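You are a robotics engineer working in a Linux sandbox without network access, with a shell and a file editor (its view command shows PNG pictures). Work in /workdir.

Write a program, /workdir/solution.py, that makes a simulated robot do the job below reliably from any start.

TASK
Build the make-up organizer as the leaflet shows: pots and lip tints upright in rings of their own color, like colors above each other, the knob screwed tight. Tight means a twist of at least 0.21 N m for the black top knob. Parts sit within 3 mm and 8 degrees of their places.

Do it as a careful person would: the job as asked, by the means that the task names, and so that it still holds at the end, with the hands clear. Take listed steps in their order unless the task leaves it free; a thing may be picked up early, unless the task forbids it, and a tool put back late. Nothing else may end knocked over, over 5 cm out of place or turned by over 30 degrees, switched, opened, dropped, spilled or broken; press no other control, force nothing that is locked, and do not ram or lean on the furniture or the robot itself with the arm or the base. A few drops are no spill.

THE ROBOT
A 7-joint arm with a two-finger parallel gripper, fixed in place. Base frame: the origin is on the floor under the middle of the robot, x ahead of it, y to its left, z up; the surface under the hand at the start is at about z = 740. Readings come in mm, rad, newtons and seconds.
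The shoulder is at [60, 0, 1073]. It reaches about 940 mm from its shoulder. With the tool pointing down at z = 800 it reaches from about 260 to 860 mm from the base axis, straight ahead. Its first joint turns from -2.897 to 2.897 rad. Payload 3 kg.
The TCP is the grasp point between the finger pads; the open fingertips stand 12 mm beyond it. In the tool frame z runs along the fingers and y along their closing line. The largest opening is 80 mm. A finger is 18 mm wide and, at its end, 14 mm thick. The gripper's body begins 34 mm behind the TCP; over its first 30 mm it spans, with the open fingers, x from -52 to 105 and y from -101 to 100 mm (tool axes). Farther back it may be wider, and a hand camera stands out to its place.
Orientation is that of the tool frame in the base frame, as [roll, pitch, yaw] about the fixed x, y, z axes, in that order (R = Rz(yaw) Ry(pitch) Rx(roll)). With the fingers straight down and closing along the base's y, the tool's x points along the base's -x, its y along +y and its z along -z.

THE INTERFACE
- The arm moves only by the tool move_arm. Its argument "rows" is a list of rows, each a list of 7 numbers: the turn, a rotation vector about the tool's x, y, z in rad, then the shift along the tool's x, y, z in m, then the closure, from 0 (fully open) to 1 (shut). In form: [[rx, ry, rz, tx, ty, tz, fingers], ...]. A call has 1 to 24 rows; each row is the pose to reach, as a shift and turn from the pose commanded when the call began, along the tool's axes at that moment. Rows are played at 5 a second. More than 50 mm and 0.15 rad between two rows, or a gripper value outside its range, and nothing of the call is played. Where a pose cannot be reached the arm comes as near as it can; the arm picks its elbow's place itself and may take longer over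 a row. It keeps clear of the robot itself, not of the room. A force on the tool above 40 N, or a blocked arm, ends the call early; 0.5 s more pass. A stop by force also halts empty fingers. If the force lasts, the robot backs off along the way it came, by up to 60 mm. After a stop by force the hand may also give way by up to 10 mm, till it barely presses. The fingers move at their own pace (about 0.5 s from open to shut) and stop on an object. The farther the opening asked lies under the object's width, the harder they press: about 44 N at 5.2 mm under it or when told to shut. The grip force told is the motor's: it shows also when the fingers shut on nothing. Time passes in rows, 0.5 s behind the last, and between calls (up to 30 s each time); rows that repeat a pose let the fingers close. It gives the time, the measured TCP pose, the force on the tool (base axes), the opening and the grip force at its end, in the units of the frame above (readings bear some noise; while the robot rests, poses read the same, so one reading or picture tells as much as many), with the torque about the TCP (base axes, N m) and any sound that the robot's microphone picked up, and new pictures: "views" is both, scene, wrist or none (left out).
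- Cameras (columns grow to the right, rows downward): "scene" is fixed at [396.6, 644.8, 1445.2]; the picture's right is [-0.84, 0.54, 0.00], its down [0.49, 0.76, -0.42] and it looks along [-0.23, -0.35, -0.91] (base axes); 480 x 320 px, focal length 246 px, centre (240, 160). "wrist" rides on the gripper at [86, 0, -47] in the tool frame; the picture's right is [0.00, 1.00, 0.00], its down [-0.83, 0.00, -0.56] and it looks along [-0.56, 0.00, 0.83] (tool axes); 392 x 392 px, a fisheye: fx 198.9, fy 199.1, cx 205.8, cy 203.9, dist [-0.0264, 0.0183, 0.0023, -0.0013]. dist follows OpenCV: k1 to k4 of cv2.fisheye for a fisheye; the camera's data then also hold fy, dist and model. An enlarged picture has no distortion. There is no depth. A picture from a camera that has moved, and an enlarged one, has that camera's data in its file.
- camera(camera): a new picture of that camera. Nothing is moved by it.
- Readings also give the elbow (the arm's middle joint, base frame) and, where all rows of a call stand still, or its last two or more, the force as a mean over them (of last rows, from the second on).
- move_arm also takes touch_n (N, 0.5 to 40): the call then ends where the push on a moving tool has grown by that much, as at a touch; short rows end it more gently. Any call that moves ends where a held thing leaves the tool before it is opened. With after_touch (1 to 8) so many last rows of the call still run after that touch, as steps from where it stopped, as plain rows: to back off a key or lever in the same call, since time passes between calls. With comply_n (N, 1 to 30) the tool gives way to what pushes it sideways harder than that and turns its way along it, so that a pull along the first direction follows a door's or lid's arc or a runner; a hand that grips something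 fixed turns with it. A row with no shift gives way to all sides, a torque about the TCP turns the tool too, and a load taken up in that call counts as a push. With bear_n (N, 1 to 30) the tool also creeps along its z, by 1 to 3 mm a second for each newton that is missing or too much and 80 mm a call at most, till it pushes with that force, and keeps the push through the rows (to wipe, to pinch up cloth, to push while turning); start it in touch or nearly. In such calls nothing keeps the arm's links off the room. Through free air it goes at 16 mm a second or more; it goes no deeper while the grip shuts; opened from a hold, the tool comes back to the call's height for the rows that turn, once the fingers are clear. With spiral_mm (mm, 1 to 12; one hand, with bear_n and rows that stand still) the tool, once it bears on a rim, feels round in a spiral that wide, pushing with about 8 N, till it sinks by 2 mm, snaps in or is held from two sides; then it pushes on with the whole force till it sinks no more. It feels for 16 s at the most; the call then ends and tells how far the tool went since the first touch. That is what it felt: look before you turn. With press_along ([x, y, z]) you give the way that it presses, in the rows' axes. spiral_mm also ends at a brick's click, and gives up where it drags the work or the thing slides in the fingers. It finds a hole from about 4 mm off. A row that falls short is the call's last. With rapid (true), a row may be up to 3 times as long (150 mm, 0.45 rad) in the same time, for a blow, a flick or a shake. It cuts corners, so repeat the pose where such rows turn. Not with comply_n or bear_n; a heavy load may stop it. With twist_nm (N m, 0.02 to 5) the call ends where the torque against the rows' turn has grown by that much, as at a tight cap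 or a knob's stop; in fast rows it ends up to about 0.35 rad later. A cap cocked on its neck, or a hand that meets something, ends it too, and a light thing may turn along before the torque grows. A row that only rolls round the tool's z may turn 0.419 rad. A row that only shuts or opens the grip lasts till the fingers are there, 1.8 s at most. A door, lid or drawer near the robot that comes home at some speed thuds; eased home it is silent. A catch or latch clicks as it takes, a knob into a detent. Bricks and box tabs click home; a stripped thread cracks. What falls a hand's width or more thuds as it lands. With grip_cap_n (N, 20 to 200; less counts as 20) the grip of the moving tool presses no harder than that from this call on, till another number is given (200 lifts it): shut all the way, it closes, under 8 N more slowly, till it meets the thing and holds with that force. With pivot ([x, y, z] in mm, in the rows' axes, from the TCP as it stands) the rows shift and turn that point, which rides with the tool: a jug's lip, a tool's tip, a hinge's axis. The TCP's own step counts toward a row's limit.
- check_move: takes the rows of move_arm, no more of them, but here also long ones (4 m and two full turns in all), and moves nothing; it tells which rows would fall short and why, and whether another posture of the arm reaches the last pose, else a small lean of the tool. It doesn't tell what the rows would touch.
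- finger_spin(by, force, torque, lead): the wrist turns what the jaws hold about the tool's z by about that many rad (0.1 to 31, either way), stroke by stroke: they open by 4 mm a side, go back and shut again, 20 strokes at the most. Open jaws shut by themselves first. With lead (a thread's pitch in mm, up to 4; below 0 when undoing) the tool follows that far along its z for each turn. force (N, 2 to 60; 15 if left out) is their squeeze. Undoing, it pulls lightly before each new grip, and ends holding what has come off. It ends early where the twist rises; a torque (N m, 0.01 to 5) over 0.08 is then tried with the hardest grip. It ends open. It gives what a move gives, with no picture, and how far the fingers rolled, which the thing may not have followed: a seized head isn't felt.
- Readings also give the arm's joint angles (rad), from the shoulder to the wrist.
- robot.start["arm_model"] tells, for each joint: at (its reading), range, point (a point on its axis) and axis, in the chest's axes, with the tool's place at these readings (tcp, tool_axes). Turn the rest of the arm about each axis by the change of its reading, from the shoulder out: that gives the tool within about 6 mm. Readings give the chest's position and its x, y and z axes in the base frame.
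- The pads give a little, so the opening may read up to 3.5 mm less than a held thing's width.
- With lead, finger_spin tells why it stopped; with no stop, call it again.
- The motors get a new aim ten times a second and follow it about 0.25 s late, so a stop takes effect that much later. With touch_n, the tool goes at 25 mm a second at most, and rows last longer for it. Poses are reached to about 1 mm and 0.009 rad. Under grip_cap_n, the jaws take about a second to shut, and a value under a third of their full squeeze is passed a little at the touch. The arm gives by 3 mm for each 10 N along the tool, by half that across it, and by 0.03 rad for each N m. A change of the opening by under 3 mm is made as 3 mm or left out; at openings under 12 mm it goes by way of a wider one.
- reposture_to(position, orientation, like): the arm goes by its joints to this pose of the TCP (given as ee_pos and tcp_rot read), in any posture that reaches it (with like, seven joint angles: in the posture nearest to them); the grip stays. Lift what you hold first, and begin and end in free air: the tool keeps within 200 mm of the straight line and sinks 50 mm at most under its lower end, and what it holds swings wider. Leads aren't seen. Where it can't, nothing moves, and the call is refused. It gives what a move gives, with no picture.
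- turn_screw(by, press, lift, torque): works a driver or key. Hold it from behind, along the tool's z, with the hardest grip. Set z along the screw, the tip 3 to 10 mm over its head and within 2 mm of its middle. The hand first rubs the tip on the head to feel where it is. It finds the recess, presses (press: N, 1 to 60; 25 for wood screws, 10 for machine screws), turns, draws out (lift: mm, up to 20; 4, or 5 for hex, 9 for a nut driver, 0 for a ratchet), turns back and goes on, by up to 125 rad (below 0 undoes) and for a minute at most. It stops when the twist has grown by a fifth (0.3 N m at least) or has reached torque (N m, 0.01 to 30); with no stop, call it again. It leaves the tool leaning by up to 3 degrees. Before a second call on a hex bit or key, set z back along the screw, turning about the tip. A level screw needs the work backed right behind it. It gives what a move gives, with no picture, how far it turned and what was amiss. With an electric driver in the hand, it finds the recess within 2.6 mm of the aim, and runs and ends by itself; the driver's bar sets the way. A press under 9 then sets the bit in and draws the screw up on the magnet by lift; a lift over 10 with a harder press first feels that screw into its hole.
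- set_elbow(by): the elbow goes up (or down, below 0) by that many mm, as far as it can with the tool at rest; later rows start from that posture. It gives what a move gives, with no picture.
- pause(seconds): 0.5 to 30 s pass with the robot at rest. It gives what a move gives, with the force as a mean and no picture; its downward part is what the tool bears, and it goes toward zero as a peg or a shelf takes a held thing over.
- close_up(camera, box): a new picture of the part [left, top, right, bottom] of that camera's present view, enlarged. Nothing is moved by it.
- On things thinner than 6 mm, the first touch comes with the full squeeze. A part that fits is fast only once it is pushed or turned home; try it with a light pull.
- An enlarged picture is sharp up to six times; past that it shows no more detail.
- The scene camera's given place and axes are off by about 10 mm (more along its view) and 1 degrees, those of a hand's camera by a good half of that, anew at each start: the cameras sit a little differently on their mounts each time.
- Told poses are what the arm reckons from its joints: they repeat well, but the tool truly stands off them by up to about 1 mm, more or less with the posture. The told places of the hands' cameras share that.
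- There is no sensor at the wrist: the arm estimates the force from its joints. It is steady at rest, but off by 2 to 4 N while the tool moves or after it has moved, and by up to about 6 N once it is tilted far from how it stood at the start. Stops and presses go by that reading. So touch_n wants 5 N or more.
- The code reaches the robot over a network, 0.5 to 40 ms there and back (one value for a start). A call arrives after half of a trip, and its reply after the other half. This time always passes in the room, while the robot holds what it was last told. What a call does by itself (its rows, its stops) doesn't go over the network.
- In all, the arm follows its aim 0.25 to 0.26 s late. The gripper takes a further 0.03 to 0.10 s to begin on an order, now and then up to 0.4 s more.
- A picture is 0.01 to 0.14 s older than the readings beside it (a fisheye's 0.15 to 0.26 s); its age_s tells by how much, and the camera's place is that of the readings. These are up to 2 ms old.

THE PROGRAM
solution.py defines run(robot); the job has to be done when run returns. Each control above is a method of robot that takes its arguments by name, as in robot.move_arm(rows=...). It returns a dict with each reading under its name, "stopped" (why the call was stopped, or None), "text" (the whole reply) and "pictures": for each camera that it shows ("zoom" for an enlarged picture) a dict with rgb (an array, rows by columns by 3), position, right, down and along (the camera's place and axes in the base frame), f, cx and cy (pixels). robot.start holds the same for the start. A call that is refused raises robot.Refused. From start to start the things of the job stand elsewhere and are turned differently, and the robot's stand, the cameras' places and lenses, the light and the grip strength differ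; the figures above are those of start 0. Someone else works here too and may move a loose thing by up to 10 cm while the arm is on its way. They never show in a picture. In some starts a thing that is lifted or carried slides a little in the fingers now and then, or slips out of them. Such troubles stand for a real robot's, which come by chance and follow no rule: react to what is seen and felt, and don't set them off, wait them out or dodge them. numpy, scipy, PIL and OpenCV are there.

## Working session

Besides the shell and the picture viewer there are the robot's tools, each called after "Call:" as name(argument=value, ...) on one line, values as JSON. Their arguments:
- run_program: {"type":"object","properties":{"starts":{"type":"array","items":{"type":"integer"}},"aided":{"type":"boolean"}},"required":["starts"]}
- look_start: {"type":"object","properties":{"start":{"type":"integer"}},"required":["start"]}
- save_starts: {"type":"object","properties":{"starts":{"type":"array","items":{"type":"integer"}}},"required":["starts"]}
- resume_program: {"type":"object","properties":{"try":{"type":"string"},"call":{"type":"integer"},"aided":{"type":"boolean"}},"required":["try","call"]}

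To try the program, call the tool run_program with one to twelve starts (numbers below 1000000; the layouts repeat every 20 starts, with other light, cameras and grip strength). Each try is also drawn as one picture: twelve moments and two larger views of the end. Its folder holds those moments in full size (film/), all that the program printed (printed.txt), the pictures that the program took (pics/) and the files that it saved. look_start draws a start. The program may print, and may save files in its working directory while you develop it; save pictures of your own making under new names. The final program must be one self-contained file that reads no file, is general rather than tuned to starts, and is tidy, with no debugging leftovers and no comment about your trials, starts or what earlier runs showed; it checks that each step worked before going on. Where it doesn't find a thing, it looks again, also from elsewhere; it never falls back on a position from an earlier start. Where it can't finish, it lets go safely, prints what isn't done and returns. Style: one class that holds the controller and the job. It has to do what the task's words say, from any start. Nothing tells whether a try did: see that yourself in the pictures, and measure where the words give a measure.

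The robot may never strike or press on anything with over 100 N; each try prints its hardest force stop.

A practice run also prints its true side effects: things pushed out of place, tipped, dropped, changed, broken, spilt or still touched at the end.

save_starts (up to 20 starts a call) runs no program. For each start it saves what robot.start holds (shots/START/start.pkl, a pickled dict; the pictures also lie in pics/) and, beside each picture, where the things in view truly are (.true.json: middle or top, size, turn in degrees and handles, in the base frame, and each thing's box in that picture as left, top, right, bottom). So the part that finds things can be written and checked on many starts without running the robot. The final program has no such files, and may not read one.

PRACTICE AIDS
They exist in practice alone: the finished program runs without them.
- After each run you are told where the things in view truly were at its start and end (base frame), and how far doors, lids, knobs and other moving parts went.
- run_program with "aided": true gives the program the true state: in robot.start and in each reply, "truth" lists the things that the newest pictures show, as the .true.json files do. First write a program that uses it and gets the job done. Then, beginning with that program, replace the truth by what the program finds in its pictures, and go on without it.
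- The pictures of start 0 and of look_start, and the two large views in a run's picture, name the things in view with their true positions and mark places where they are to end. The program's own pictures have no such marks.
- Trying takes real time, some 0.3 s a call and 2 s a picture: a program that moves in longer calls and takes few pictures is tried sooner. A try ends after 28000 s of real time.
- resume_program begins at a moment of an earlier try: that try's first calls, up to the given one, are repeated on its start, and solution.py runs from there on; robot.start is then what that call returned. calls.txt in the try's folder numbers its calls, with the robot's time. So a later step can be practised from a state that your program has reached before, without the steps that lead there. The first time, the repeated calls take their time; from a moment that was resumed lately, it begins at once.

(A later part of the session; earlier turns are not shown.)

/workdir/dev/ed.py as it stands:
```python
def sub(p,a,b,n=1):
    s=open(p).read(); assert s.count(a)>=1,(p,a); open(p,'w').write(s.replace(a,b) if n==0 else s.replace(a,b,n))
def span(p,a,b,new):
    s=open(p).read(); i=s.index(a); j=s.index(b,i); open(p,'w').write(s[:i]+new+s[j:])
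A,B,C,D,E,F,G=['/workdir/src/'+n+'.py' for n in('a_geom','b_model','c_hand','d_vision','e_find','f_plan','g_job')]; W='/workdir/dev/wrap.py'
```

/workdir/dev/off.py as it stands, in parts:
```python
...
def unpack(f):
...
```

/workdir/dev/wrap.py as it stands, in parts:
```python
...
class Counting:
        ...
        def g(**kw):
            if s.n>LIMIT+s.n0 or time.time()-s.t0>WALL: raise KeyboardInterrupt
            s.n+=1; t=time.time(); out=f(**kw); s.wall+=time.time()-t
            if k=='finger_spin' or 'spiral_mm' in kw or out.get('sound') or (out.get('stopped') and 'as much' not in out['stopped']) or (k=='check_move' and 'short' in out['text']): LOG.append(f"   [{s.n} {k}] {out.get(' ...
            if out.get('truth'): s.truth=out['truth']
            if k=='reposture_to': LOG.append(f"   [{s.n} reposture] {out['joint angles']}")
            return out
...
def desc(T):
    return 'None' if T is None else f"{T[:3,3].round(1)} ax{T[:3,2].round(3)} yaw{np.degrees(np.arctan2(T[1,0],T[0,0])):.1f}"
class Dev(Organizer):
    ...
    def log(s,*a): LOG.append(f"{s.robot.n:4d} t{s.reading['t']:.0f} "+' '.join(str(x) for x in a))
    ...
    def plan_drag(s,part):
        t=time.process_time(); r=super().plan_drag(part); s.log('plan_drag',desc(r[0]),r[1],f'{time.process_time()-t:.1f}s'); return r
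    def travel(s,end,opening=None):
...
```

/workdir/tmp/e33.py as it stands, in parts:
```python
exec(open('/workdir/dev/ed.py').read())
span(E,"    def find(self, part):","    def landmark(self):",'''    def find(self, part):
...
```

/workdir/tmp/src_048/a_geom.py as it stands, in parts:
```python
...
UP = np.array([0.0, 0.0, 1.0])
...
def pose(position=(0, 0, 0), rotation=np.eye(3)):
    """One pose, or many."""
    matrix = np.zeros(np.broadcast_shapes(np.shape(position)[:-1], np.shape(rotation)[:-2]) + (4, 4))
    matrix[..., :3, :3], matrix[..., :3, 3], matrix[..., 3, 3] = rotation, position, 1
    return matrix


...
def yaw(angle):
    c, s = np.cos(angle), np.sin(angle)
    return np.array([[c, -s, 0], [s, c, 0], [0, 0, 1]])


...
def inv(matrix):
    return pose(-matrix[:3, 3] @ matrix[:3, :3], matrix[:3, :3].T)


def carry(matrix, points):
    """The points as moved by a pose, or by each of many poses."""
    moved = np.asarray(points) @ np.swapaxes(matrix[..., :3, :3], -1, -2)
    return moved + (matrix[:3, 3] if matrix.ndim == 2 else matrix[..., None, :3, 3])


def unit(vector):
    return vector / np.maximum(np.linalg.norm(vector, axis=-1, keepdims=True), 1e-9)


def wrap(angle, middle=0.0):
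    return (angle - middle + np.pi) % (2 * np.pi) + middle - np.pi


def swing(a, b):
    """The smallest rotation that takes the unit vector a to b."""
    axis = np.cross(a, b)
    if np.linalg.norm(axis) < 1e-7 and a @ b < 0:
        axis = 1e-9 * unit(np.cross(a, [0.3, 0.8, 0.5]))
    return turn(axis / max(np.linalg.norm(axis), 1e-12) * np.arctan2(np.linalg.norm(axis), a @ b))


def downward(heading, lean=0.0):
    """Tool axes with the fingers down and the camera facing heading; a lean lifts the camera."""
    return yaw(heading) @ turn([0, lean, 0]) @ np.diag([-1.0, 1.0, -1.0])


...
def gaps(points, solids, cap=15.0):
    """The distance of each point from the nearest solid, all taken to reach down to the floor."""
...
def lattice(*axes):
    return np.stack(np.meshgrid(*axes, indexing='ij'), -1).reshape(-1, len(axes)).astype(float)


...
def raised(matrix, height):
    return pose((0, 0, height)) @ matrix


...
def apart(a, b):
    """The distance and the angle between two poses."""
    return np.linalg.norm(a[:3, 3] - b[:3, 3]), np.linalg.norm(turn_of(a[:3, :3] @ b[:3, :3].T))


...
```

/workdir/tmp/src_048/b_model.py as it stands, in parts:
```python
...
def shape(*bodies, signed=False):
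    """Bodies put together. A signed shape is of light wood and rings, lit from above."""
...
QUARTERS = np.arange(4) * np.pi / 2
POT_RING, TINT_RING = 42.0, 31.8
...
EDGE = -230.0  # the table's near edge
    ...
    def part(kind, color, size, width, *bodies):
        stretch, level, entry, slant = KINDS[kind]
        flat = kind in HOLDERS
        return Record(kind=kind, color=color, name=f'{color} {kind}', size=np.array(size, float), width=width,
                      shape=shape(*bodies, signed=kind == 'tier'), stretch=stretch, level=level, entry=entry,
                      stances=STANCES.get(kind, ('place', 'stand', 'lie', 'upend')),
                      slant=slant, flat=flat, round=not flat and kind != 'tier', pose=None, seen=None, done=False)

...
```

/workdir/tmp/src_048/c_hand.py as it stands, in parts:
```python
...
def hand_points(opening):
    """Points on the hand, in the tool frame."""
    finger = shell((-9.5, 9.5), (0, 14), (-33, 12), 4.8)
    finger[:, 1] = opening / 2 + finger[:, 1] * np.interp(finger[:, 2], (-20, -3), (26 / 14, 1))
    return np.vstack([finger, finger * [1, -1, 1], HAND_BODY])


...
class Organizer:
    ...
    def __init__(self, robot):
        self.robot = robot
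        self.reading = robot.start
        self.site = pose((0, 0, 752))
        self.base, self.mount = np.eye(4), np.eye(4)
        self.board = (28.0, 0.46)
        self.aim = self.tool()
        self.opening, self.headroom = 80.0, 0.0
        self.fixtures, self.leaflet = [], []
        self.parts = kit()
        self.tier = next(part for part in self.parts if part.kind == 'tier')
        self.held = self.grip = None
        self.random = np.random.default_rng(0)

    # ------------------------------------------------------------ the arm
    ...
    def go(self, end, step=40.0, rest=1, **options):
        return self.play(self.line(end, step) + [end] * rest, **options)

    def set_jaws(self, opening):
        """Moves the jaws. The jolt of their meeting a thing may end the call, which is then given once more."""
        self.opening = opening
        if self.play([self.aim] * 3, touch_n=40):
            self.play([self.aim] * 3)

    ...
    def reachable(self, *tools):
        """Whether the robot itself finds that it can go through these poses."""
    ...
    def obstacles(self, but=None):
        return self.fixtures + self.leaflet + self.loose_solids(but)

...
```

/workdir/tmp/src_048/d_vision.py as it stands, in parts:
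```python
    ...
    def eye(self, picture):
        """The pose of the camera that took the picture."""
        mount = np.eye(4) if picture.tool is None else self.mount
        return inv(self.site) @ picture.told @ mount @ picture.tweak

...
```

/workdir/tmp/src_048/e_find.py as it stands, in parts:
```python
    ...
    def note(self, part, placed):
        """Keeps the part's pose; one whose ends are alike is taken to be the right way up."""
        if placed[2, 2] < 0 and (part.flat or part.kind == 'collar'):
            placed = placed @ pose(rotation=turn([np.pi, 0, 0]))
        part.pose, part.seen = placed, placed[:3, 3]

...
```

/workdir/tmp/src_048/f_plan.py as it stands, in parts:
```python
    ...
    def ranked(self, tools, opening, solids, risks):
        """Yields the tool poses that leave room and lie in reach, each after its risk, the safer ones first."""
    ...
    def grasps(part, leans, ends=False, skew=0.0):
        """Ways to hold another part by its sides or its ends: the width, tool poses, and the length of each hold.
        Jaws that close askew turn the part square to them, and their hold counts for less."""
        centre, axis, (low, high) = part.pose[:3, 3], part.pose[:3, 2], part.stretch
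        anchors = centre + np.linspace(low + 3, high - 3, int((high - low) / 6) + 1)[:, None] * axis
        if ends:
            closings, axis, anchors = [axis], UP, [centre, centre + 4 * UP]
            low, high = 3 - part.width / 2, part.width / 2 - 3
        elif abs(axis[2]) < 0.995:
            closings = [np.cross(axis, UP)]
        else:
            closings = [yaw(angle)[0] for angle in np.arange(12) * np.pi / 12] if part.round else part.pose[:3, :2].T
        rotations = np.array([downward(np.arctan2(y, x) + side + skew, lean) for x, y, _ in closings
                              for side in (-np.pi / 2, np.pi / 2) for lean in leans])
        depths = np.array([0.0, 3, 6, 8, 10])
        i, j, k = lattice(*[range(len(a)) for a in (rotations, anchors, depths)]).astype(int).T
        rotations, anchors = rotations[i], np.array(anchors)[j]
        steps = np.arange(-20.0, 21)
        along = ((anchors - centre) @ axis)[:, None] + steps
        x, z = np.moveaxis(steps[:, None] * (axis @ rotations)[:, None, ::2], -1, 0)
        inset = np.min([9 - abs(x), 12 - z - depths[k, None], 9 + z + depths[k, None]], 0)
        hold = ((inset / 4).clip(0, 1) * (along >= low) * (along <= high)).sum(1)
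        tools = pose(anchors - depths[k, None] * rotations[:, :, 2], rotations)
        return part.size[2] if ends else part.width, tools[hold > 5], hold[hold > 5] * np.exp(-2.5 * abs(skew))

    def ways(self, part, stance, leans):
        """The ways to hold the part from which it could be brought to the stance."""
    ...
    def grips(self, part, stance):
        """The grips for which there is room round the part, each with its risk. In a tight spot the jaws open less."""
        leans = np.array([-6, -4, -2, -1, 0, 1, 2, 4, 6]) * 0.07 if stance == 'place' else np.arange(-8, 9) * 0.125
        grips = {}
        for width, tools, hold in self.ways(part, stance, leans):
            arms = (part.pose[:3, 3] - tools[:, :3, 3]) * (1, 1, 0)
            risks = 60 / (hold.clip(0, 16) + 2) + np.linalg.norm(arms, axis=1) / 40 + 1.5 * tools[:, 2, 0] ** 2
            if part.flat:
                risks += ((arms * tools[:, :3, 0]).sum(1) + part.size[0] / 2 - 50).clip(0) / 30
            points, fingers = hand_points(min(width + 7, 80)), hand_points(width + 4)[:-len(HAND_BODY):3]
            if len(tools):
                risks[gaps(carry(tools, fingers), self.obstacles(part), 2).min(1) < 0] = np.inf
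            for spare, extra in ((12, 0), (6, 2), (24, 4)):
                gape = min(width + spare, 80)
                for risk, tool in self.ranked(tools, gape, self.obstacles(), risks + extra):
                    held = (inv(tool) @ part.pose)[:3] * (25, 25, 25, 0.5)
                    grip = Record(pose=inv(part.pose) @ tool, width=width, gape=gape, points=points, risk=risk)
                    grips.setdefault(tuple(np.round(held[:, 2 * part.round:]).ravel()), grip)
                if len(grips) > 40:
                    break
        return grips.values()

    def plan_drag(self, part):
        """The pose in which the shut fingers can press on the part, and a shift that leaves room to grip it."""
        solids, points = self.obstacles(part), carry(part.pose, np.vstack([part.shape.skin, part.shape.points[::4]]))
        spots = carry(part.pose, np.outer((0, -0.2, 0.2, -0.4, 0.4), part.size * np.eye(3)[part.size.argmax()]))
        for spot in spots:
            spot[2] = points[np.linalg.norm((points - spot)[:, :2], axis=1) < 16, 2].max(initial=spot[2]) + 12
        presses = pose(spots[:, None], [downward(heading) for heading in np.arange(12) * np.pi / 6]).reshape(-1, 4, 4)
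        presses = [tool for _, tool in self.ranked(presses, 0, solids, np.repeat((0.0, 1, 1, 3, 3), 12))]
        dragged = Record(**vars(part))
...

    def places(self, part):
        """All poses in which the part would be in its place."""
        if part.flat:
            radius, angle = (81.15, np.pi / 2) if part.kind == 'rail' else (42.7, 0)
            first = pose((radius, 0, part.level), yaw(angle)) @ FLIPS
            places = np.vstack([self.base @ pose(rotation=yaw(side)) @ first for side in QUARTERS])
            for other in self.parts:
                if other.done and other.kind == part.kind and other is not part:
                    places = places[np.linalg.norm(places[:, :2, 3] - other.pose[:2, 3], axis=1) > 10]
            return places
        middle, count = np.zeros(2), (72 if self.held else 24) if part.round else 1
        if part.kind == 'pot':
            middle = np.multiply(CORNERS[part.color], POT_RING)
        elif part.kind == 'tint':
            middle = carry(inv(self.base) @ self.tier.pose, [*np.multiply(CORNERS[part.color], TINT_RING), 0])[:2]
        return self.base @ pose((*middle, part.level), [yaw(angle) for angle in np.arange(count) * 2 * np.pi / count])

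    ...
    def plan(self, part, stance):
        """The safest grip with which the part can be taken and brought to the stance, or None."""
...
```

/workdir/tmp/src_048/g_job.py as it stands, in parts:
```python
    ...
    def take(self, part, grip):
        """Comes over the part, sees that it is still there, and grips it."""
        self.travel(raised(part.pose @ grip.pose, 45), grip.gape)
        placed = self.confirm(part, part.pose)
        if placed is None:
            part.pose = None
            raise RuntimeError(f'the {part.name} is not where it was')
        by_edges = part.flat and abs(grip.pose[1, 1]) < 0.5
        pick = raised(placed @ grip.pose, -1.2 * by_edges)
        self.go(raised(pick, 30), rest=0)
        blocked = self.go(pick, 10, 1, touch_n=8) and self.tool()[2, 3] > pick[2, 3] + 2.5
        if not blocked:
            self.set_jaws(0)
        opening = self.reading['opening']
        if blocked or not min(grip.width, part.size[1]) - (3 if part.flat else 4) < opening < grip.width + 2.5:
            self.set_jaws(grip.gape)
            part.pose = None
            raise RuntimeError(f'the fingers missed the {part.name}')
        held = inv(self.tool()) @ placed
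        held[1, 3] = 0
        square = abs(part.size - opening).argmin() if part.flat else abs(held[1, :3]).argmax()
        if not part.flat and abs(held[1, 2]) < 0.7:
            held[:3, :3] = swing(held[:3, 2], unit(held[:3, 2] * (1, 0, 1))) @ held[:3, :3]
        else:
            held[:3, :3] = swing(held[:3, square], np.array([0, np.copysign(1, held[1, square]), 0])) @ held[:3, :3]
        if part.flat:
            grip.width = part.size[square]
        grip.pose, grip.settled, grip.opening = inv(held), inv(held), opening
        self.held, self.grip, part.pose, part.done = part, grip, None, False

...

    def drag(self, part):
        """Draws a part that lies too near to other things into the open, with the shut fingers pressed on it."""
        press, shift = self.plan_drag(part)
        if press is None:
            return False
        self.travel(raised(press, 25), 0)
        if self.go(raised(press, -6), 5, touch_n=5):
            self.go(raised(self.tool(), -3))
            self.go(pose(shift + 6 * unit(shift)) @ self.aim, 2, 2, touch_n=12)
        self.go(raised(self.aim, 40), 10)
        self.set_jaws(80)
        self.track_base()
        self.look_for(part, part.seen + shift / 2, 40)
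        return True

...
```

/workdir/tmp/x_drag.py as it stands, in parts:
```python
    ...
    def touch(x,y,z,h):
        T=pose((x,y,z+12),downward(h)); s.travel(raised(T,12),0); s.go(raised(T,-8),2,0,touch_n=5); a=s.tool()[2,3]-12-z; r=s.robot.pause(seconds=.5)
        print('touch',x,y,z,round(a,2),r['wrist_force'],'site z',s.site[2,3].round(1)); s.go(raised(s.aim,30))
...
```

```bash
cd /workdir && sed -n '172,190p' src/b_model.py && grep -n "^SURE\|SURE =" src/*.py && python - <<'E'
exec(open('/workdir/dev/ed.py').read())
# B: slightly tilted round parts
sub(F,"        elif abs(axis[2]) < 0.995:\n","        elif abs(axis[2]) < (0.97 if part.round else 0.995):\n")
sub(F,"""        tools = pose(anchors - depths[k, None] * rotations[:, :, 2], rotations)
        return part.size[2] if ends else part.width, tools[hold > 5], hold[hold > 5] * np.exp(-2.5 * abs(skew))
""","""        tools = pose(anchors - depths[k, None] * rotations[:, :, 2], rotations)
        worth = hold * np.exp(-2.5 * np.maximum(abs(skew), abs(rotations[:, :, 1] @ axis)))
        return part.size[2] if ends else part.width, tools[hold > 5], worth[hold > 5]
""")
# A: misses
sub(F,"""            points, fingers = hand_points(min(width + 7, 80))""","""            for miss in self.misses:
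                risks += 5 * (np.linalg.norm((tools - miss)[:, :3] * (0, 40, 0, 1), axis=(1, 2)) < 12)
            points, fingers = hand_points(min(width + 7, 80))""")
sub(C,"        self.held = self.grip = None\n","        self.held = self.grip = None\n        self.misses, self.doubts = [], []\n")
sub(G,"""        \"\"\"Comes over the part, sees that it is still there, and grips it.\"\"\"
""","""        \"\"\"Comes over the part, sees that it is still there, and grips it. A part that shows badly from
        here is believed when it has been found on the same spot again.\"\"\"
""")
sub(G,"""        if placed is None:
            part.pose = None
            raise RuntimeError(f'the {part.name} is not where it was')
""","""        if placed is None and not any(apart(doubt, part.pose)[0] < 3 for doubt in self.doubts):
            self.doubts.append(part.pose)
            part.pose = None
            raise RuntimeError(f'the {part.name} is not where it was')
        placed = part.pose if placed is None else placed
""")
sub(G,"""            self.set_jaws(grip.gape)
            part.pose = None
            raise""","""            self.set_jaws(grip.gape)
            self.misses.append(pick)
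            for other in self.parts:
                if other is part or not other.done and other.pose is not None and apart(other.pose, placed)[0] < 70:
                    other.pose = None
            raise""")
# C: shoves
span(F,"    def plan_drag(self, part):","    def places(self, part):",'''    def shoves(self, part, points, shift):
        """The poses from which the shut fingers can push a rail or divider squarely along the shift."""
        way, centre = unit(shift), part.pose[:3, 3]
        if not part.flat or 0.1 < abs(way @ part.pose[:3, 0]) < 0.98:
            return []
        x, y, _ = centre + (((points - centre) @ way).min() - 18) * way
        spots = lattice([x], [y], points[:, 2].min() + np.array([13.5, 15.5]))
        tools = pose(spots[:, None], [downward(np.arctan2(way[1], way[0]) + side) for side in QUARTERS])
        return [tool for _, tool in self.ranked(tools.reshape(-1, 4, 4), 0, self.obstacles(), np.zeros(8))]

    def plan_drag(self, part):
        """A shift that leaves room to grip the part, the pose in which the shut fingers can stand behind it
        or press on it, and how far they are to rise from their first touch."""
        solids, points = self.obstacles(part), carry(part.pose, np.vstack([part.shape.skin, part.shape.points[::4]]))
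        spots = carry(part.pose, np.outer((0, -0.2, 0.2, -0.4, 0.4), part.size * np.eye(3)[part.size.argmax()]))
        for spot in spots:
            spot[2] = points[np.linalg.norm((points - spot)[:, :2], axis=1) < 16, 2].max(initial=spot[2]) + 12
        presses = pose(spots[:, None], [downward(heading) for heading in np.arange(12) * np.pi / 6]).reshape(-1, 4, 4)
        presses = [(tool, -3) for _, tool in self.ranked(presses, 0, solids, np.repeat((0.0, 1, 1, 3, 3), 12))]
        dragged = Record(**vars(part))
        if part.flat:
            face = part.pose[:3, 1]
            dragged.pose = pose(part.pose[:3, 3], swing(face, np.copysign(UP, face[2])) @ part.pose[:3, :3])
        ways = [way for stance in part.stances[1:] for way in self.ways(dragged, stance, [0])]
        least, fingers = min(gaps(points + 4 * UP, solids).min(), 2.2) - 0.7, hand_points(0)[::3]
        along = np.arctan2(*(spots[2] - spots[1])[1::-1])
        angles = sorted(range(24), key=lambda k: part.flat and k % 6 > 0)
        shifts = [length * yaw(along + k * np.pi / 12)[:, 0] for length, k in lattice((20, 40, 60, 85, 110), angles)]
        inside = carry(inv(self.base), part.pose[:3, 3])
        to_ring = carry(self.base, (*np.sign(inside[:2]) * POT_RING, inside[2])) - part.pose[:3, 3]
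        first = [(4, to_ring)] if abs(inside[:2]).max() < 78 and np.linalg.norm(to_ring) > 2 else []
        for spare, shift in (*first, *product((20, 10, 6), shifts)):
            path = np.linspace(0, 1, 13)[:, None, None] * shift
            if gaps(points + path + 4 * UP, solids).min() <= least or (points + shift)[:, 0].min() <= EDGE + 20:
                continue
            if any(next(self.ranked(pose(shift) @ tools, min(width + spare, 80), solids, 0 * hold), None)
                   for width, tools, hold in ways):
                for tool, rise in [(tool, 1.5) for tool in self.shoves(part, points, shift)] + presses:
                    room = gaps(carry(tool, fingers) + path + 5 * unit(path), solids).min()
                    if room > 1 and self.reachable(tool, pose(shift) @ tool):
                        return shift, tool, rise
        return None, None, None

''')
span(G,"    def drag(self, part):","        self.go(raised(self.aim, 40), 10)",'''    def drag(self, part):
        """Pushes or draws a part that lies too near to other things into the open, with the shut fingers."""
        shift, tool, rise = self.plan_drag(part)
        if shift is None:
            return False
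        self.travel(raised(tool, 25), 0)
        if self.go(raised(tool, -6), 5, touch_n=5):
            self.go(raised(self.tool(), rise))
            self.go(pose(shift + 6 * unit(shift)) @ self.aim, 2, 2, touch_n=20 if rise > 0 else 12)
''')
sub('/workdir/dev/wrap.py',"s.log('plan_drag',desc(r[0]),r[1],","s.log('plan_drag',desc(r[1]),r[0],r[2],")
E
grep -n "def span" -A4 dev/ed.py; sed -n '/def drag/,/return True/p' src/g_job.py; awk 'length>120{print FILENAME": "FNR}' src/*.py; grep -c "def places" src/f_plan.py
cat > tmp/w3.py <<'E'
exec(open('/workdir/dev/off.py').read())
for f,n in(('048_start239/0583_locate','pink pot'),('048_start241/0214_locate','walnut rail'),('048_start241/0433_locate','walnut rail'),('035_start167/0406_locate','pink pot')):
    o,P,d=unpack(f'runs/{f}.pkl'); part=[p for p in o.parts if p.name==n and p.pose is None][0]; o.note(part,d['result'][1]); o.reachable=lambda *a:True
    for st in part.stances[1:]:
        t=time.time(); g=o.plan(part,st)
        if g: print(n,st,(round(g.risk,1),g.gape,(part.pose@g.pose)[:3,3],(part.pose@g.pose)[:3,1]),round(time.time()-t))
    t=time.time(); s,T,r=o.plan_drag(part); print(f,s,T is not None and (T[:3,3],T[:3,1]),r,round(time.time()-t))
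E
python tmp/w3.py
```

```text
            for z in range(0, 264, 12)]


def kit():
    """The parts in the leaflet's order. The origin of each is its middle; width is that of the place to grip."""
    def part(kind, color, size, width, *bodies):
        stretch, level, entry, slant = KINDS[kind]
        flat = kind in HOLDERS
        return Record(kind=kind, color=color, name=f'{color} {kind}', size=np.array(size, float), width=width,
                      shape=shape(*bodies, signed=kind == 'tier'), stretch=stretch, level=level, entry=entry,
                      stances=STANCES.get(kind, ('place', 'stand', 'lie', 'upend')),
                      slant=slant, flat=flat, round=not flat and kind != 'tier', pose=None, seen=None, done=False)

    def turned(kind, color, diameter, height, profile):
        return part(kind, color, (diameter, diameter, height), diameter,
                    lathe(ROUND, [(r, z - height / 2, *rest) for r, z, *rest in profile]))

    def plate(kind, color, length, height):
        top, short = height / 2, 1 - 3.4 / length
src/b_model.py:142:SURE = 0.38  # the score from which a find is believed
3:def span(p,a,b,new):
4-    s=open(p).read(); i=s.index(a); j=s.index(b,i); open(p,'w').write(s[:i]+new+s[j:])
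5-A,B,C,D,E,F,G=['/workdir/src/'+n+'.py' for n in('a_geom','b_model','c_hand','d_vision','e_find','f_plan','g_job')]; W='/workdir/dev/wrap.py'
    def drag(self, part):
        """Pushes or draws a part that lies too near to other things into the open, with the shut fingers."""
        shift, tool, rise = self.plan_drag(part)
        if shift is None:
            return False
        self.travel(raised(tool, 25), 0)
        if self.go(raised(tool, -6), 5, touch_n=5):
            self.go(raised(self.tool(), rise))
            self.go(pose(shift + 6 * unit(shift)) @ self.aim, 2, 2, touch_n=20 if rise > 0 else 12)
        self.go(raised(self.aim, 40), 10)
        self.set_jaws(80)
        self.track_base()
        self.look_for(part, part.seen + shift / 2, 40)
        return True
1
048_start239/0583_locate [-2.93  0.71  0.  ] (array([ 44.93, -42.71,  63.59]), array([0., 1., 0.])) -3 0
048_start241/0214_locate [  0.57 -85.     0.  ] (array([-106.21,  -20.11,   31.39]), array([0., 1., 0.])) -3 1
048_start241/0433_locate [ -0.34 -85.     0.  ] (array([-103.94,  -21.4 ,   16.92]), array([0., 1., 0.])) -3 1
035_start167/0406_locate [-16.5   -6.86   0.  ] (array([ 58.5 , -35.14,  62.06]), array([0., 1., 0.])) -3 0
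```

```bash
cd /workdir && ls && wc -l src/*.py && cat src/f_plan.py
```

```text
__pycache__
data
dev
pics
runs
shots
solution.py
src
start0
tmp
  175 src/a_geom.py
  215 src/b_model.py
  246 src/c_hand.py
  205 src/d_vision.py
  315 src/e_find.py
  248 src/f_plan.py
  320 src/g_job.py
 1724 total

    # ------------------------------------------------------------ planning

    def ranked(self, tools, opening, solids, risks):
        """Yields the tool poses that leave room and lie in reach, each after its risk, the safer ones first."""
        points, least = hand_points(opening), 0.3 if self.held else 1.2
        tools, risks = tools[risks < np.inf], risks[risks < np.inf]
        room = gaps(carry(tools, points[::11]), solids, 8).min(1) if len(tools) else risks
        tools, risks, room = tools[room > least], risks[room > least], room[room > least]
        if len(tools):
            margins = self.postures(tools)[1]
            risks = risks + 0.6 / margins.clip(0.1, 0.6)
            order = [k for k in np.argsort(risks + 7 / room) if margins[k] > least / 10]
            for some in (order[first:first + 40] for first in range(0, len(order), 40)):
                room = gaps(carry(tools[some], points), solids, 8).min(1)
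                for risk, k in sorted((risks[k] + 7 / gap, k) for k, gap in zip(some, room) if gap > least):
                    yield risk, tools[k]

    @staticmethod
    def pinches(part, leans, axis):
        """Ways to hold a rail or divider across one of its axes: the width, tool poses, and the length of each hold."""
        x, y, z = part.pose[:3, axis]
        closing = yaw(np.arctan2(y, x)) @ turn([0, -np.clip(np.arcsin(z), -0.25, 0.25), 0])
        rotations = np.array([closing @ downward(side, lean) for side in (-np.pi / 2, np.pi / 2) for lean in leans])
        steps = [np.arange(3.75, part.size[0] / 2 - 2, 7.5), np.arange(5, 18, 0.75),
                 part.size[2] / 2 + np.array([-9, -5, -3, -1, 1, 4])]
        spots = carry(part.pose, lattice(*[[0] if k == axis else np.r_[-s, s] for k, s in enumerate(steps)]))
        tools = pose(spots[:, None], rotations).reshape(-1, 4, 4)
        inside = (part.size / 2 - abs(carry(inv(part.pose) @ tools, PAD)) + 0.75) / 1.5
        hold = np.delete(inside, axis, 2).clip(0, 1).prod(2).mean(1) * 21
        firm = hold > (5 if axis == 1 else 0.45)
        return abs(closing[:, 0] @ part.pose[:3, :3]) @ part.size, tools[firm], hold[firm]

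    @staticmethod
    def grasps(part, leans, ends=False, skew=0.0):
        """Ways to hold another part by its sides or its ends: the width, tool poses, and the length of each hold.
        Jaws that close askew turn the part square to them, and their hold counts for less."""
        centre, axis, (low, high) = part.pose[:3, 3], part.pose[:3, 2], part.stretch
        anchors = centre + np.linspace(low + 3, high - 3, int((high - low) / 6) + 1)[:, None] * axis
        if ends:
            closings, axis, anchors = [axis], UP, [centre, centre + 4 * UP]
            low, high = 3 - part.width / 2, part.width / 2 - 3
        elif abs(axis[2]) < (0.97 if part.round else 0.995):
            closings = [np.cross(axis, UP)]
        else:
            closings = [yaw(angle)[0] for angle in np.arange(12) * np.pi / 12] if part.round else part.pose[:3, :2].T
        rotations = np.array([downward(np.arctan2(y, x) + side + skew, lean) for x, y, _ in closings
                              for side in (-np.pi / 2, np.pi / 2) for lean in leans])
        depths = np.array([0.0, 3, 6, 8, 10])
        i, j, k = lattice(*[range(len(a)) for a in (rotations, anchors, depths)]).astype(int).T
        rotations, anchors = rotations[i], np.array(anchors)[j]
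        steps = np.arange(-20.0, 21)
        along = ((anchors - centre) @ axis)[:, None] + steps
        x, z = np.moveaxis(steps[:, None] * (axis @ rotations)[:, None, ::2], -1, 0)
        inset = np.min([9 - abs(x), 12 - z - depths[k, None], 9 + z + depths[k, None]], 0)
        hold = ((inset / 4).clip(0, 1) * (along >= low) * (along <= high)).sum(1)
        tools = pose(anchors - depths[k, None] * rotations[:, :, 2], rotations)
        worth = hold * np.exp(-2.5 * np.maximum(abs(skew), abs(rotations[:, :, 1] @ axis)))
        return part.size[2] if ends else part.width, tools[hold > 5], worth[hold > 5]

    def ways(self, part, stance, leans):
        """The ways to hold the part from which it could be brought to the stance."""
        slopes = abs(part.pose[2, :3])
        if part.flat:
            axes = {'place': [1], 'stand': [0, 1], 'prop': [2], 'lie': [0, 2]}[stance]
            return [self.pinches(part, leans, axis) for axis in axes
                    if slopes[axis] < (0.75 if axis == 1 or stance == 'lie' else 0.3) and part.size[axis] < 75]
        if part is self.tier and stance == 'stand':
            return [self.grasps(part, leans, skew=skew) for skew in (0, -0.3, 0.3, -0.6, 0.6)]
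        if stance != 'lie' or slopes[2] > 0.15:
            return [self.grasps(part, leans)]
        return [self.grasps(part, leans, ends, 0.38 * skew) for ends in range(1 + (part.size[2] < 50))
                for skew in sorted(range(-1 - ends, 2 + ends), key=abs)]

    def grips(self, part, stance):
        """The grips for which there is room round the part, each with its risk. In a tight spot the jaws open less."""
        leans = np.array([-6, -4, -2, -1, 0, 1, 2, 4, 6]) * 0.07 if stance == 'place' else np.arange(-8, 9) * 0.125
        grips = {}
        for width, tools, hold in self.ways(part, stance, leans):
            arms = (part.pose[:3, 3] - tools[:, :3, 3]) * (1, 1, 0)
            risks = 60 / (hold.clip(0, 16) + 2) + np.linalg.norm(arms, axis=1) / 40 + 1.5 * tools[:, 2, 0] ** 2
            if part.flat:
                risks += ((arms * tools[:, :3, 0]).sum(1) + part.size[0] / 2 - 50).clip(0) / 30
            for miss in self.misses:
                risks += 5 * (np.linalg.norm((tools - miss)[:, :3] * (0, 40, 0, 1), axis=(1, 2)) < 12)
            points, fingers = hand_points(min(width + 7, 80)), hand_points(width + 4)[:-len(HAND_BODY):3]
            if len(tools):
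                risks[gaps(carry(tools, fingers), self.obstacles(part), 2).min(1) < 0] = np.inf
            for spare, extra in ((12, 0), (6, 2), (24, 4)):
                gape = min(width + spare, 80)
                for risk, tool in self.ranked(tools, gape, self.obstacles(), risks + extra):
                    held = (inv(tool) @ part.pose)[:3] * (25, 25, 25, 0.5)
                    grip = Record(pose=inv(part.pose) @ tool, width=width, gape=gape, points=points, risk=risk)
                    grips.setdefault(tuple(np.round(held[:, 2 * part.round:]).ravel()), grip)
                if len(grips) > 40:
                    break
        return grips.values()

    def shoves(self, part, points, shift):
        """The poses from which the shut fingers can push a rail or divider squarely along the shift."""
        way, centre = unit(shift), part.pose[:3, 3]
        if not part.flat or 0.1 < abs(way @ part.pose[:3, 0]) < 0.98:
            return []
        x, y, _ = centre + (((points - centre) @ way).min() - 18) * way
        spots = lattice([x], [y], points[:, 2].min() + np.array([13.5, 15.5]))
        tools = pose(spots[:, None], [downward(np.arctan2(way[1], way[0]) + side) for side in QUARTERS])
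        return [tool for _, tool in self.ranked(tools.reshape(-1, 4, 4), 0, self.obstacles(), np.zeros(8))]

    def plan_drag(self, part):
        """A shift that leaves room to grip the part, the pose in which the shut fingers can stand behind it
        or press on it, and how far they are to rise from their first touch."""
        solids, points = self.obstacles(part), carry(part.pose, np.vstack([part.shape.skin, part.shape.points[::4]]))
        spots = carry(part.pose, np.outer((0, -0.2, 0.2, -0.4, 0.4), part.size * np.eye(3)[part.size.argmax()]))
        for spot in spots:
            spot[2] = points[np.linalg.norm((points - spot)[:, :2], axis=1) < 16, 2].max(initial=spot[2]) + 12
        presses = pose(spots[:, None], [downward(heading) for heading in np.arange(12) * np.pi / 6]).reshape(-1, 4, 4)
        presses = [(tool, -3) for _, tool in self.ranked(presses, 0, solids, np.repeat((0.0, 1, 1, 3, 3), 12))]
        dragged = Record(**vars(part))
        if part.flat:
            face = part.pose[:3, 1]
            dragged.pose = pose(part.pose[:3, 3], swing(face, np.copysign(UP, face[2])) @ part.pose[:3, :3])
        ways = [way for stance in part.stances[1:] for way in self.ways(dragged, stance, [0])]
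        least, fingers = min(gaps(points + 4 * UP, solids).min(), 2.2) - 0.7, hand_points(0)[::3]
        along = np.arctan2(*(spots[2] - spots[1])[1::-1])
        angles = sorted(range(24), key=lambda k: part.flat and k % 6 > 0)
        shifts = [length * yaw(along + k * np.pi / 12)[:, 0] for length, k in lattice((20, 40, 60, 85, 110), angles)]
        inside = carry(inv(self.base), part.pose[:3, 3])
        to_ring = carry(self.base, (*np.sign(inside[:2]) * POT_RING, inside[2])) - part.pose[:3, 3]
        first = [(4, to_ring)] if abs(inside[:2]).max() < 78 and np.linalg.norm(to_ring) > 2 else []
        for spare, shift in (*first, *product((20, 10, 6), shifts)):
            path = np.linspace(0, 1, 13)[:, None, None] * shift
            if gaps(points + path + 4 * UP, solids).min() <= least or (points + shift)[:, 0].min() <= EDGE + 20:
                continue
            if any(next(self.ranked(pose(shift) @ tools, min(width + spare, 80), solids, 0 * hold), None)
                   for width, tools, hold in ways):
                for tool, rise in [(tool, 1.5) for tool in self.shoves(part, points, shift)] + presses:
                    room = gaps(carry(tool, fingers) + path + 5 * unit(path), solids).min()
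                    if room > 1 and self.reachable(tool, pose(shift) @ tool):
                        return shift, tool, rise
        return None, None, None

    def places(self, part):
        """All poses in which the part would be in its place."""
        if part.flat:
            radius, angle = (81.15, np.pi / 2) if part.kind == 'rail' else (42.7, 0)
            first = pose((radius, 0, part.level), yaw(angle)) @ FLIPS
            places = np.vstack([self.base @ pose(rotation=yaw(side)) @ first for side in QUARTERS])
            for other in self.parts:
                if other.done and other.kind == part.kind and other is not part:
                    places = places[np.linalg.norm(places[:, :2, 3] - other.pose[:2, 3], axis=1) > 10]
            return places
        middle, count = np.zeros(2), (72 if self.held else 24) if part.round else 1
        if part.kind == 'pot':
            middle = np.multiply(CORNERS[part.color], POT_RING)
        elif part.kind == 'tint':
            middle = carry(inv(self.base) @ self.tier.pose, [*np.multiply(CORNERS[part.color], TINT_RING), 0])[:2]
        return self.base @ pose((*middle, part.level), [yaw(angle) for angle in np.arange(count) * 2 * np.pi / count])

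    def slots(self, part):
        """The poses in which a rail or divider would stand in a free slot of its holder."""
        slots = [pose((*at, part.size[2] / 2)) for at in HOLDERS.get(part.kind, ())]
        return [slot for slot in slots if gaps(carry(slot, part.shape.skin), self.loose_solids(part)).min() > 8]

    def pusher(self, rim, solids):
        """The tool pose from which the open fingers can push what is propped at this place of the rim, or None."""
        tools = rim @ pose((0, 44, TABLE + 13.5), [downward(side * np.pi / 2, side * 0.1) for side in (-1, 1)])
        for _, tool in self.ranked(tools, 50, solids[2:], np.zeros(2)):
            if gaps(carry(pose(-30 * rim[:3, 1]) @ tool, hand_points(50)), solids[2:]).min() > 3:
                return tool
        return None

    def in_place(self, part):
        places = self.places(part)
        place = places[np.argmin([np.dot(apart(place, part.pose), (1, 30)) for place in places])]
        angle = np.arccos(min(part.pose[2, 2], 1)) if part.round else apart(place, part.pose)[1]
        return apart(place, part.pose)[0] < 2.7 and angle < (0.04 if part.kind == 'rail' else 0.1)

    def resting(self, part, grip, stance):
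        """The risk and the tool pose of the safest way to let the part stand or lie at the origin.
        Where the fingers would meet the floor first, it may be let go from a little higher."""
        allowed = ((0, 2), (3, 25))[stance == 'lie'][self.held is not None]
        x, y, z = grip.pose[1 if part.flat and stance != 'stand' else 2, :3]
        lean = np.arctan2(x, -z) if abs(y) < 0.7 else np.pi / 2
        if part.flat or part.kind == 'collar' or stance == 'lie':
            lean = wrap(2 * lean + np.pi * (stance == 'lie' and not part.flat)) / 2
        elif stance == 'upend':
            lean = wrap(lean + np.pi)
        options = []
        for share in (0, 0.35, 0.7, 1):
            slant = np.sign(lean) * min(abs(lean), share * part.slant / (1 + (stance == 'lie')))
            tool = pose(rotation=downward(0, lean - slant))
            placed = tool @ inv(grip.pose)
            tool[:3, 3] -= (*placed[:2, 3], carry(placed, part.shape.points)[:, 2].min())
            room = carry(tool, grip.points)[:, 2].min()
            fall = max(1.3 - room, 0)
            risk = 7 / min(room + fall, 8) + 6 * abs(slant) + abs(lean) + 4 * fall
            options.append((risk if fall <= allowed else np.inf, raised(tool, fall)))
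        return min(options, key=lambda option: option[0])

    def berth(self, part, grip, stance):
        """The risk and the tool pose of the safest way to put the part in its place, or to stand
        or lay it on a free spot."""
        solids = self.obstacles(part)
        if stance == 'place':
            places = self.places(part)
            tools = places @ pose(rotation=yaw(part.round * np.arctan2(*grip.pose[:2, 1]))) @ grip.pose
            eyes = carry(tools, [CAMERA])[:, 0]
            hidden = [free_run(eye, np.array([(*place[:2, 3], part.level)]), solids)[0] < 1
                      for eye, place in zip(eyes, places)]
            leans = np.arccos(-tools[:, 2, 2].clip(-1, 1))
            risks = np.where(leans < 1.6, 4 * leans + 2 * np.array(hidden), np.inf)
        elif stance == 'prop':
            risk, tool = self.resting(part, grip, stance)
            along, _, out = part.size / 2
            area = lattice(np.linspace(-along - 5, along + 5, 35), OVERHANG + np.linspace(-out, out + 15, 6), [0])
            free = gaps(carry(RIM, area), solids[2:], 30).min(1)
            good = [k for k in np.flatnonzero(free > 2) if self.pusher(RIM[k], solids) is not None]
            tools = (RIM[good, None] @ pose((0, OVERHANG, 0), [yaw(0), yaw(np.pi)]) @ tool).reshape(-1, 4, 4)
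            risks = risk + np.repeat(10 / free[good] + np.linalg.norm(RIM[good, :3, 3] - part.seen, axis=1) / 400, 2)
        else:
            risk, tool = self.resting(part, grip, stance)
            spots = lattice(np.arange(-130, 131, 43), np.arange(-450, 451, 45), [0])
            board = beside(spots, np.array(BOARD_SOLIDS[1:2]))[:, 0]
            spots[:, 2] = TABLE * (board > 0)
            free = beside(spots, np.array(solids[2:])).min(1) - part.size.max() / 2
            good = (free > 25) & (abs(board) > part.size.max() / 2 + np.where(board > 0, 25, 4))
            i, j = lattice(np.flatnonzero(good), range(12)).astype(int).T
            tools = pose(spots[i], np.array([yaw(angle) for angle in np.arange(12) * np.pi / 6])[j]) @ tool
            risks = risk + 100 / free[i].clip(1, 110) + np.linalg.norm(spots[i] - part.seen, axis=1) / 400
            if stance == 'lie' and part.round:
                home = (self.shoulder() - spots[i]) * (1, 1, 0)
                homeward = (tools[:, :3, :3] @ grip.pose[2, :3] * unit(home)).sum(1)
                risks += abs(np.linalg.norm(home, axis=1) - 560) / 80 - 3 * homeward
        risks = risks + 0.05 * np.linalg.norm(tools[:, :3, 0] - self.aim[:3, 0], axis=1)
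        return next(self.ranked(tools, min(grip.width + 7, 80), solids, risks), (np.inf, None))

    def plan(self, part, stance):
        """The safest grip with which the part can be taken and brought to the stance, or None."""
        least = [(grip.risk + 1.9 + (0 if stance == 'place' else self.resting(part, grip, stance)[0]), grip)
                 for grip in self.grips(part, stance)]
        best, limit = None, np.inf
        for bound, grip in sorted(least, key=lambda entry: entry[0])[:500 if stance == 'place' else 25]:
            if bound >= limit:
                break
            risk, tool = self.berth(part, grip, stance)
            if grip.risk + risk < limit and self.reachable(part.pose @ grip.pose, tool):
                best, limit = grip, grip.risk + risk - 0.3
        return best
```

```bash
cd /workdir && cat tmp/w3.py && cat dev/build.sh && diff -rq src tmp/src_048
```

```text
exec(open('/workdir/dev/off.py').read())
for f,n in(('048_start239/0583_locate','pink pot'),('048_start241/0214_locate','walnut rail'),('048_start241/0433_locate','walnut rail'),('035_start167/0406_locate','pink pot')):
    o,P,d=unpack(f'runs/{f}.pkl'); part=[p for p in o.parts if p.name==n and p.pose is None][0]; o.note(part,d['result'][1]); o.reachable=lambda *a:True
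    for st in part.stances[1:]:
        t=time.time(); g=o.plan(part,st)
        if g: print(n,st,(round(g.risk,1),g.gape,(part.pose@g.pose)[:3,3],(part.pose@g.pose)[:3,1]),round(time.time()-t))
    t=time.time(); s,T,r=o.plan_drag(part); print(f,s,T is not None and (T[:3,3],T[:3,1]),r,round(time.time()-t))
#!/bin/bash
# build.sh [final | state.pkl | -] [extra python line]
cd /workdir; cat src/*.py > solution.py
[ "$1" = final ] && exit
cat dev/wrap.py >> solution.py
[ -n "$1" ] && [ "$1" != - ] && python -c "import base64,zlib;print('RESUME=%r'%base64.b64encode(zlib.compress(open('$1','rb').read())))" >> solution.py
[ -n "$2" ] && echo "$2" >> solution.py
python -m py_compile solution.py
Files src/c_hand.py and tmp/src_048/c_hand.py differ
Files src/f_plan.py and tmp/src_048/f_plan.py differ
Files src/g_job.py and tmp/src_048/g_job.py differ
```

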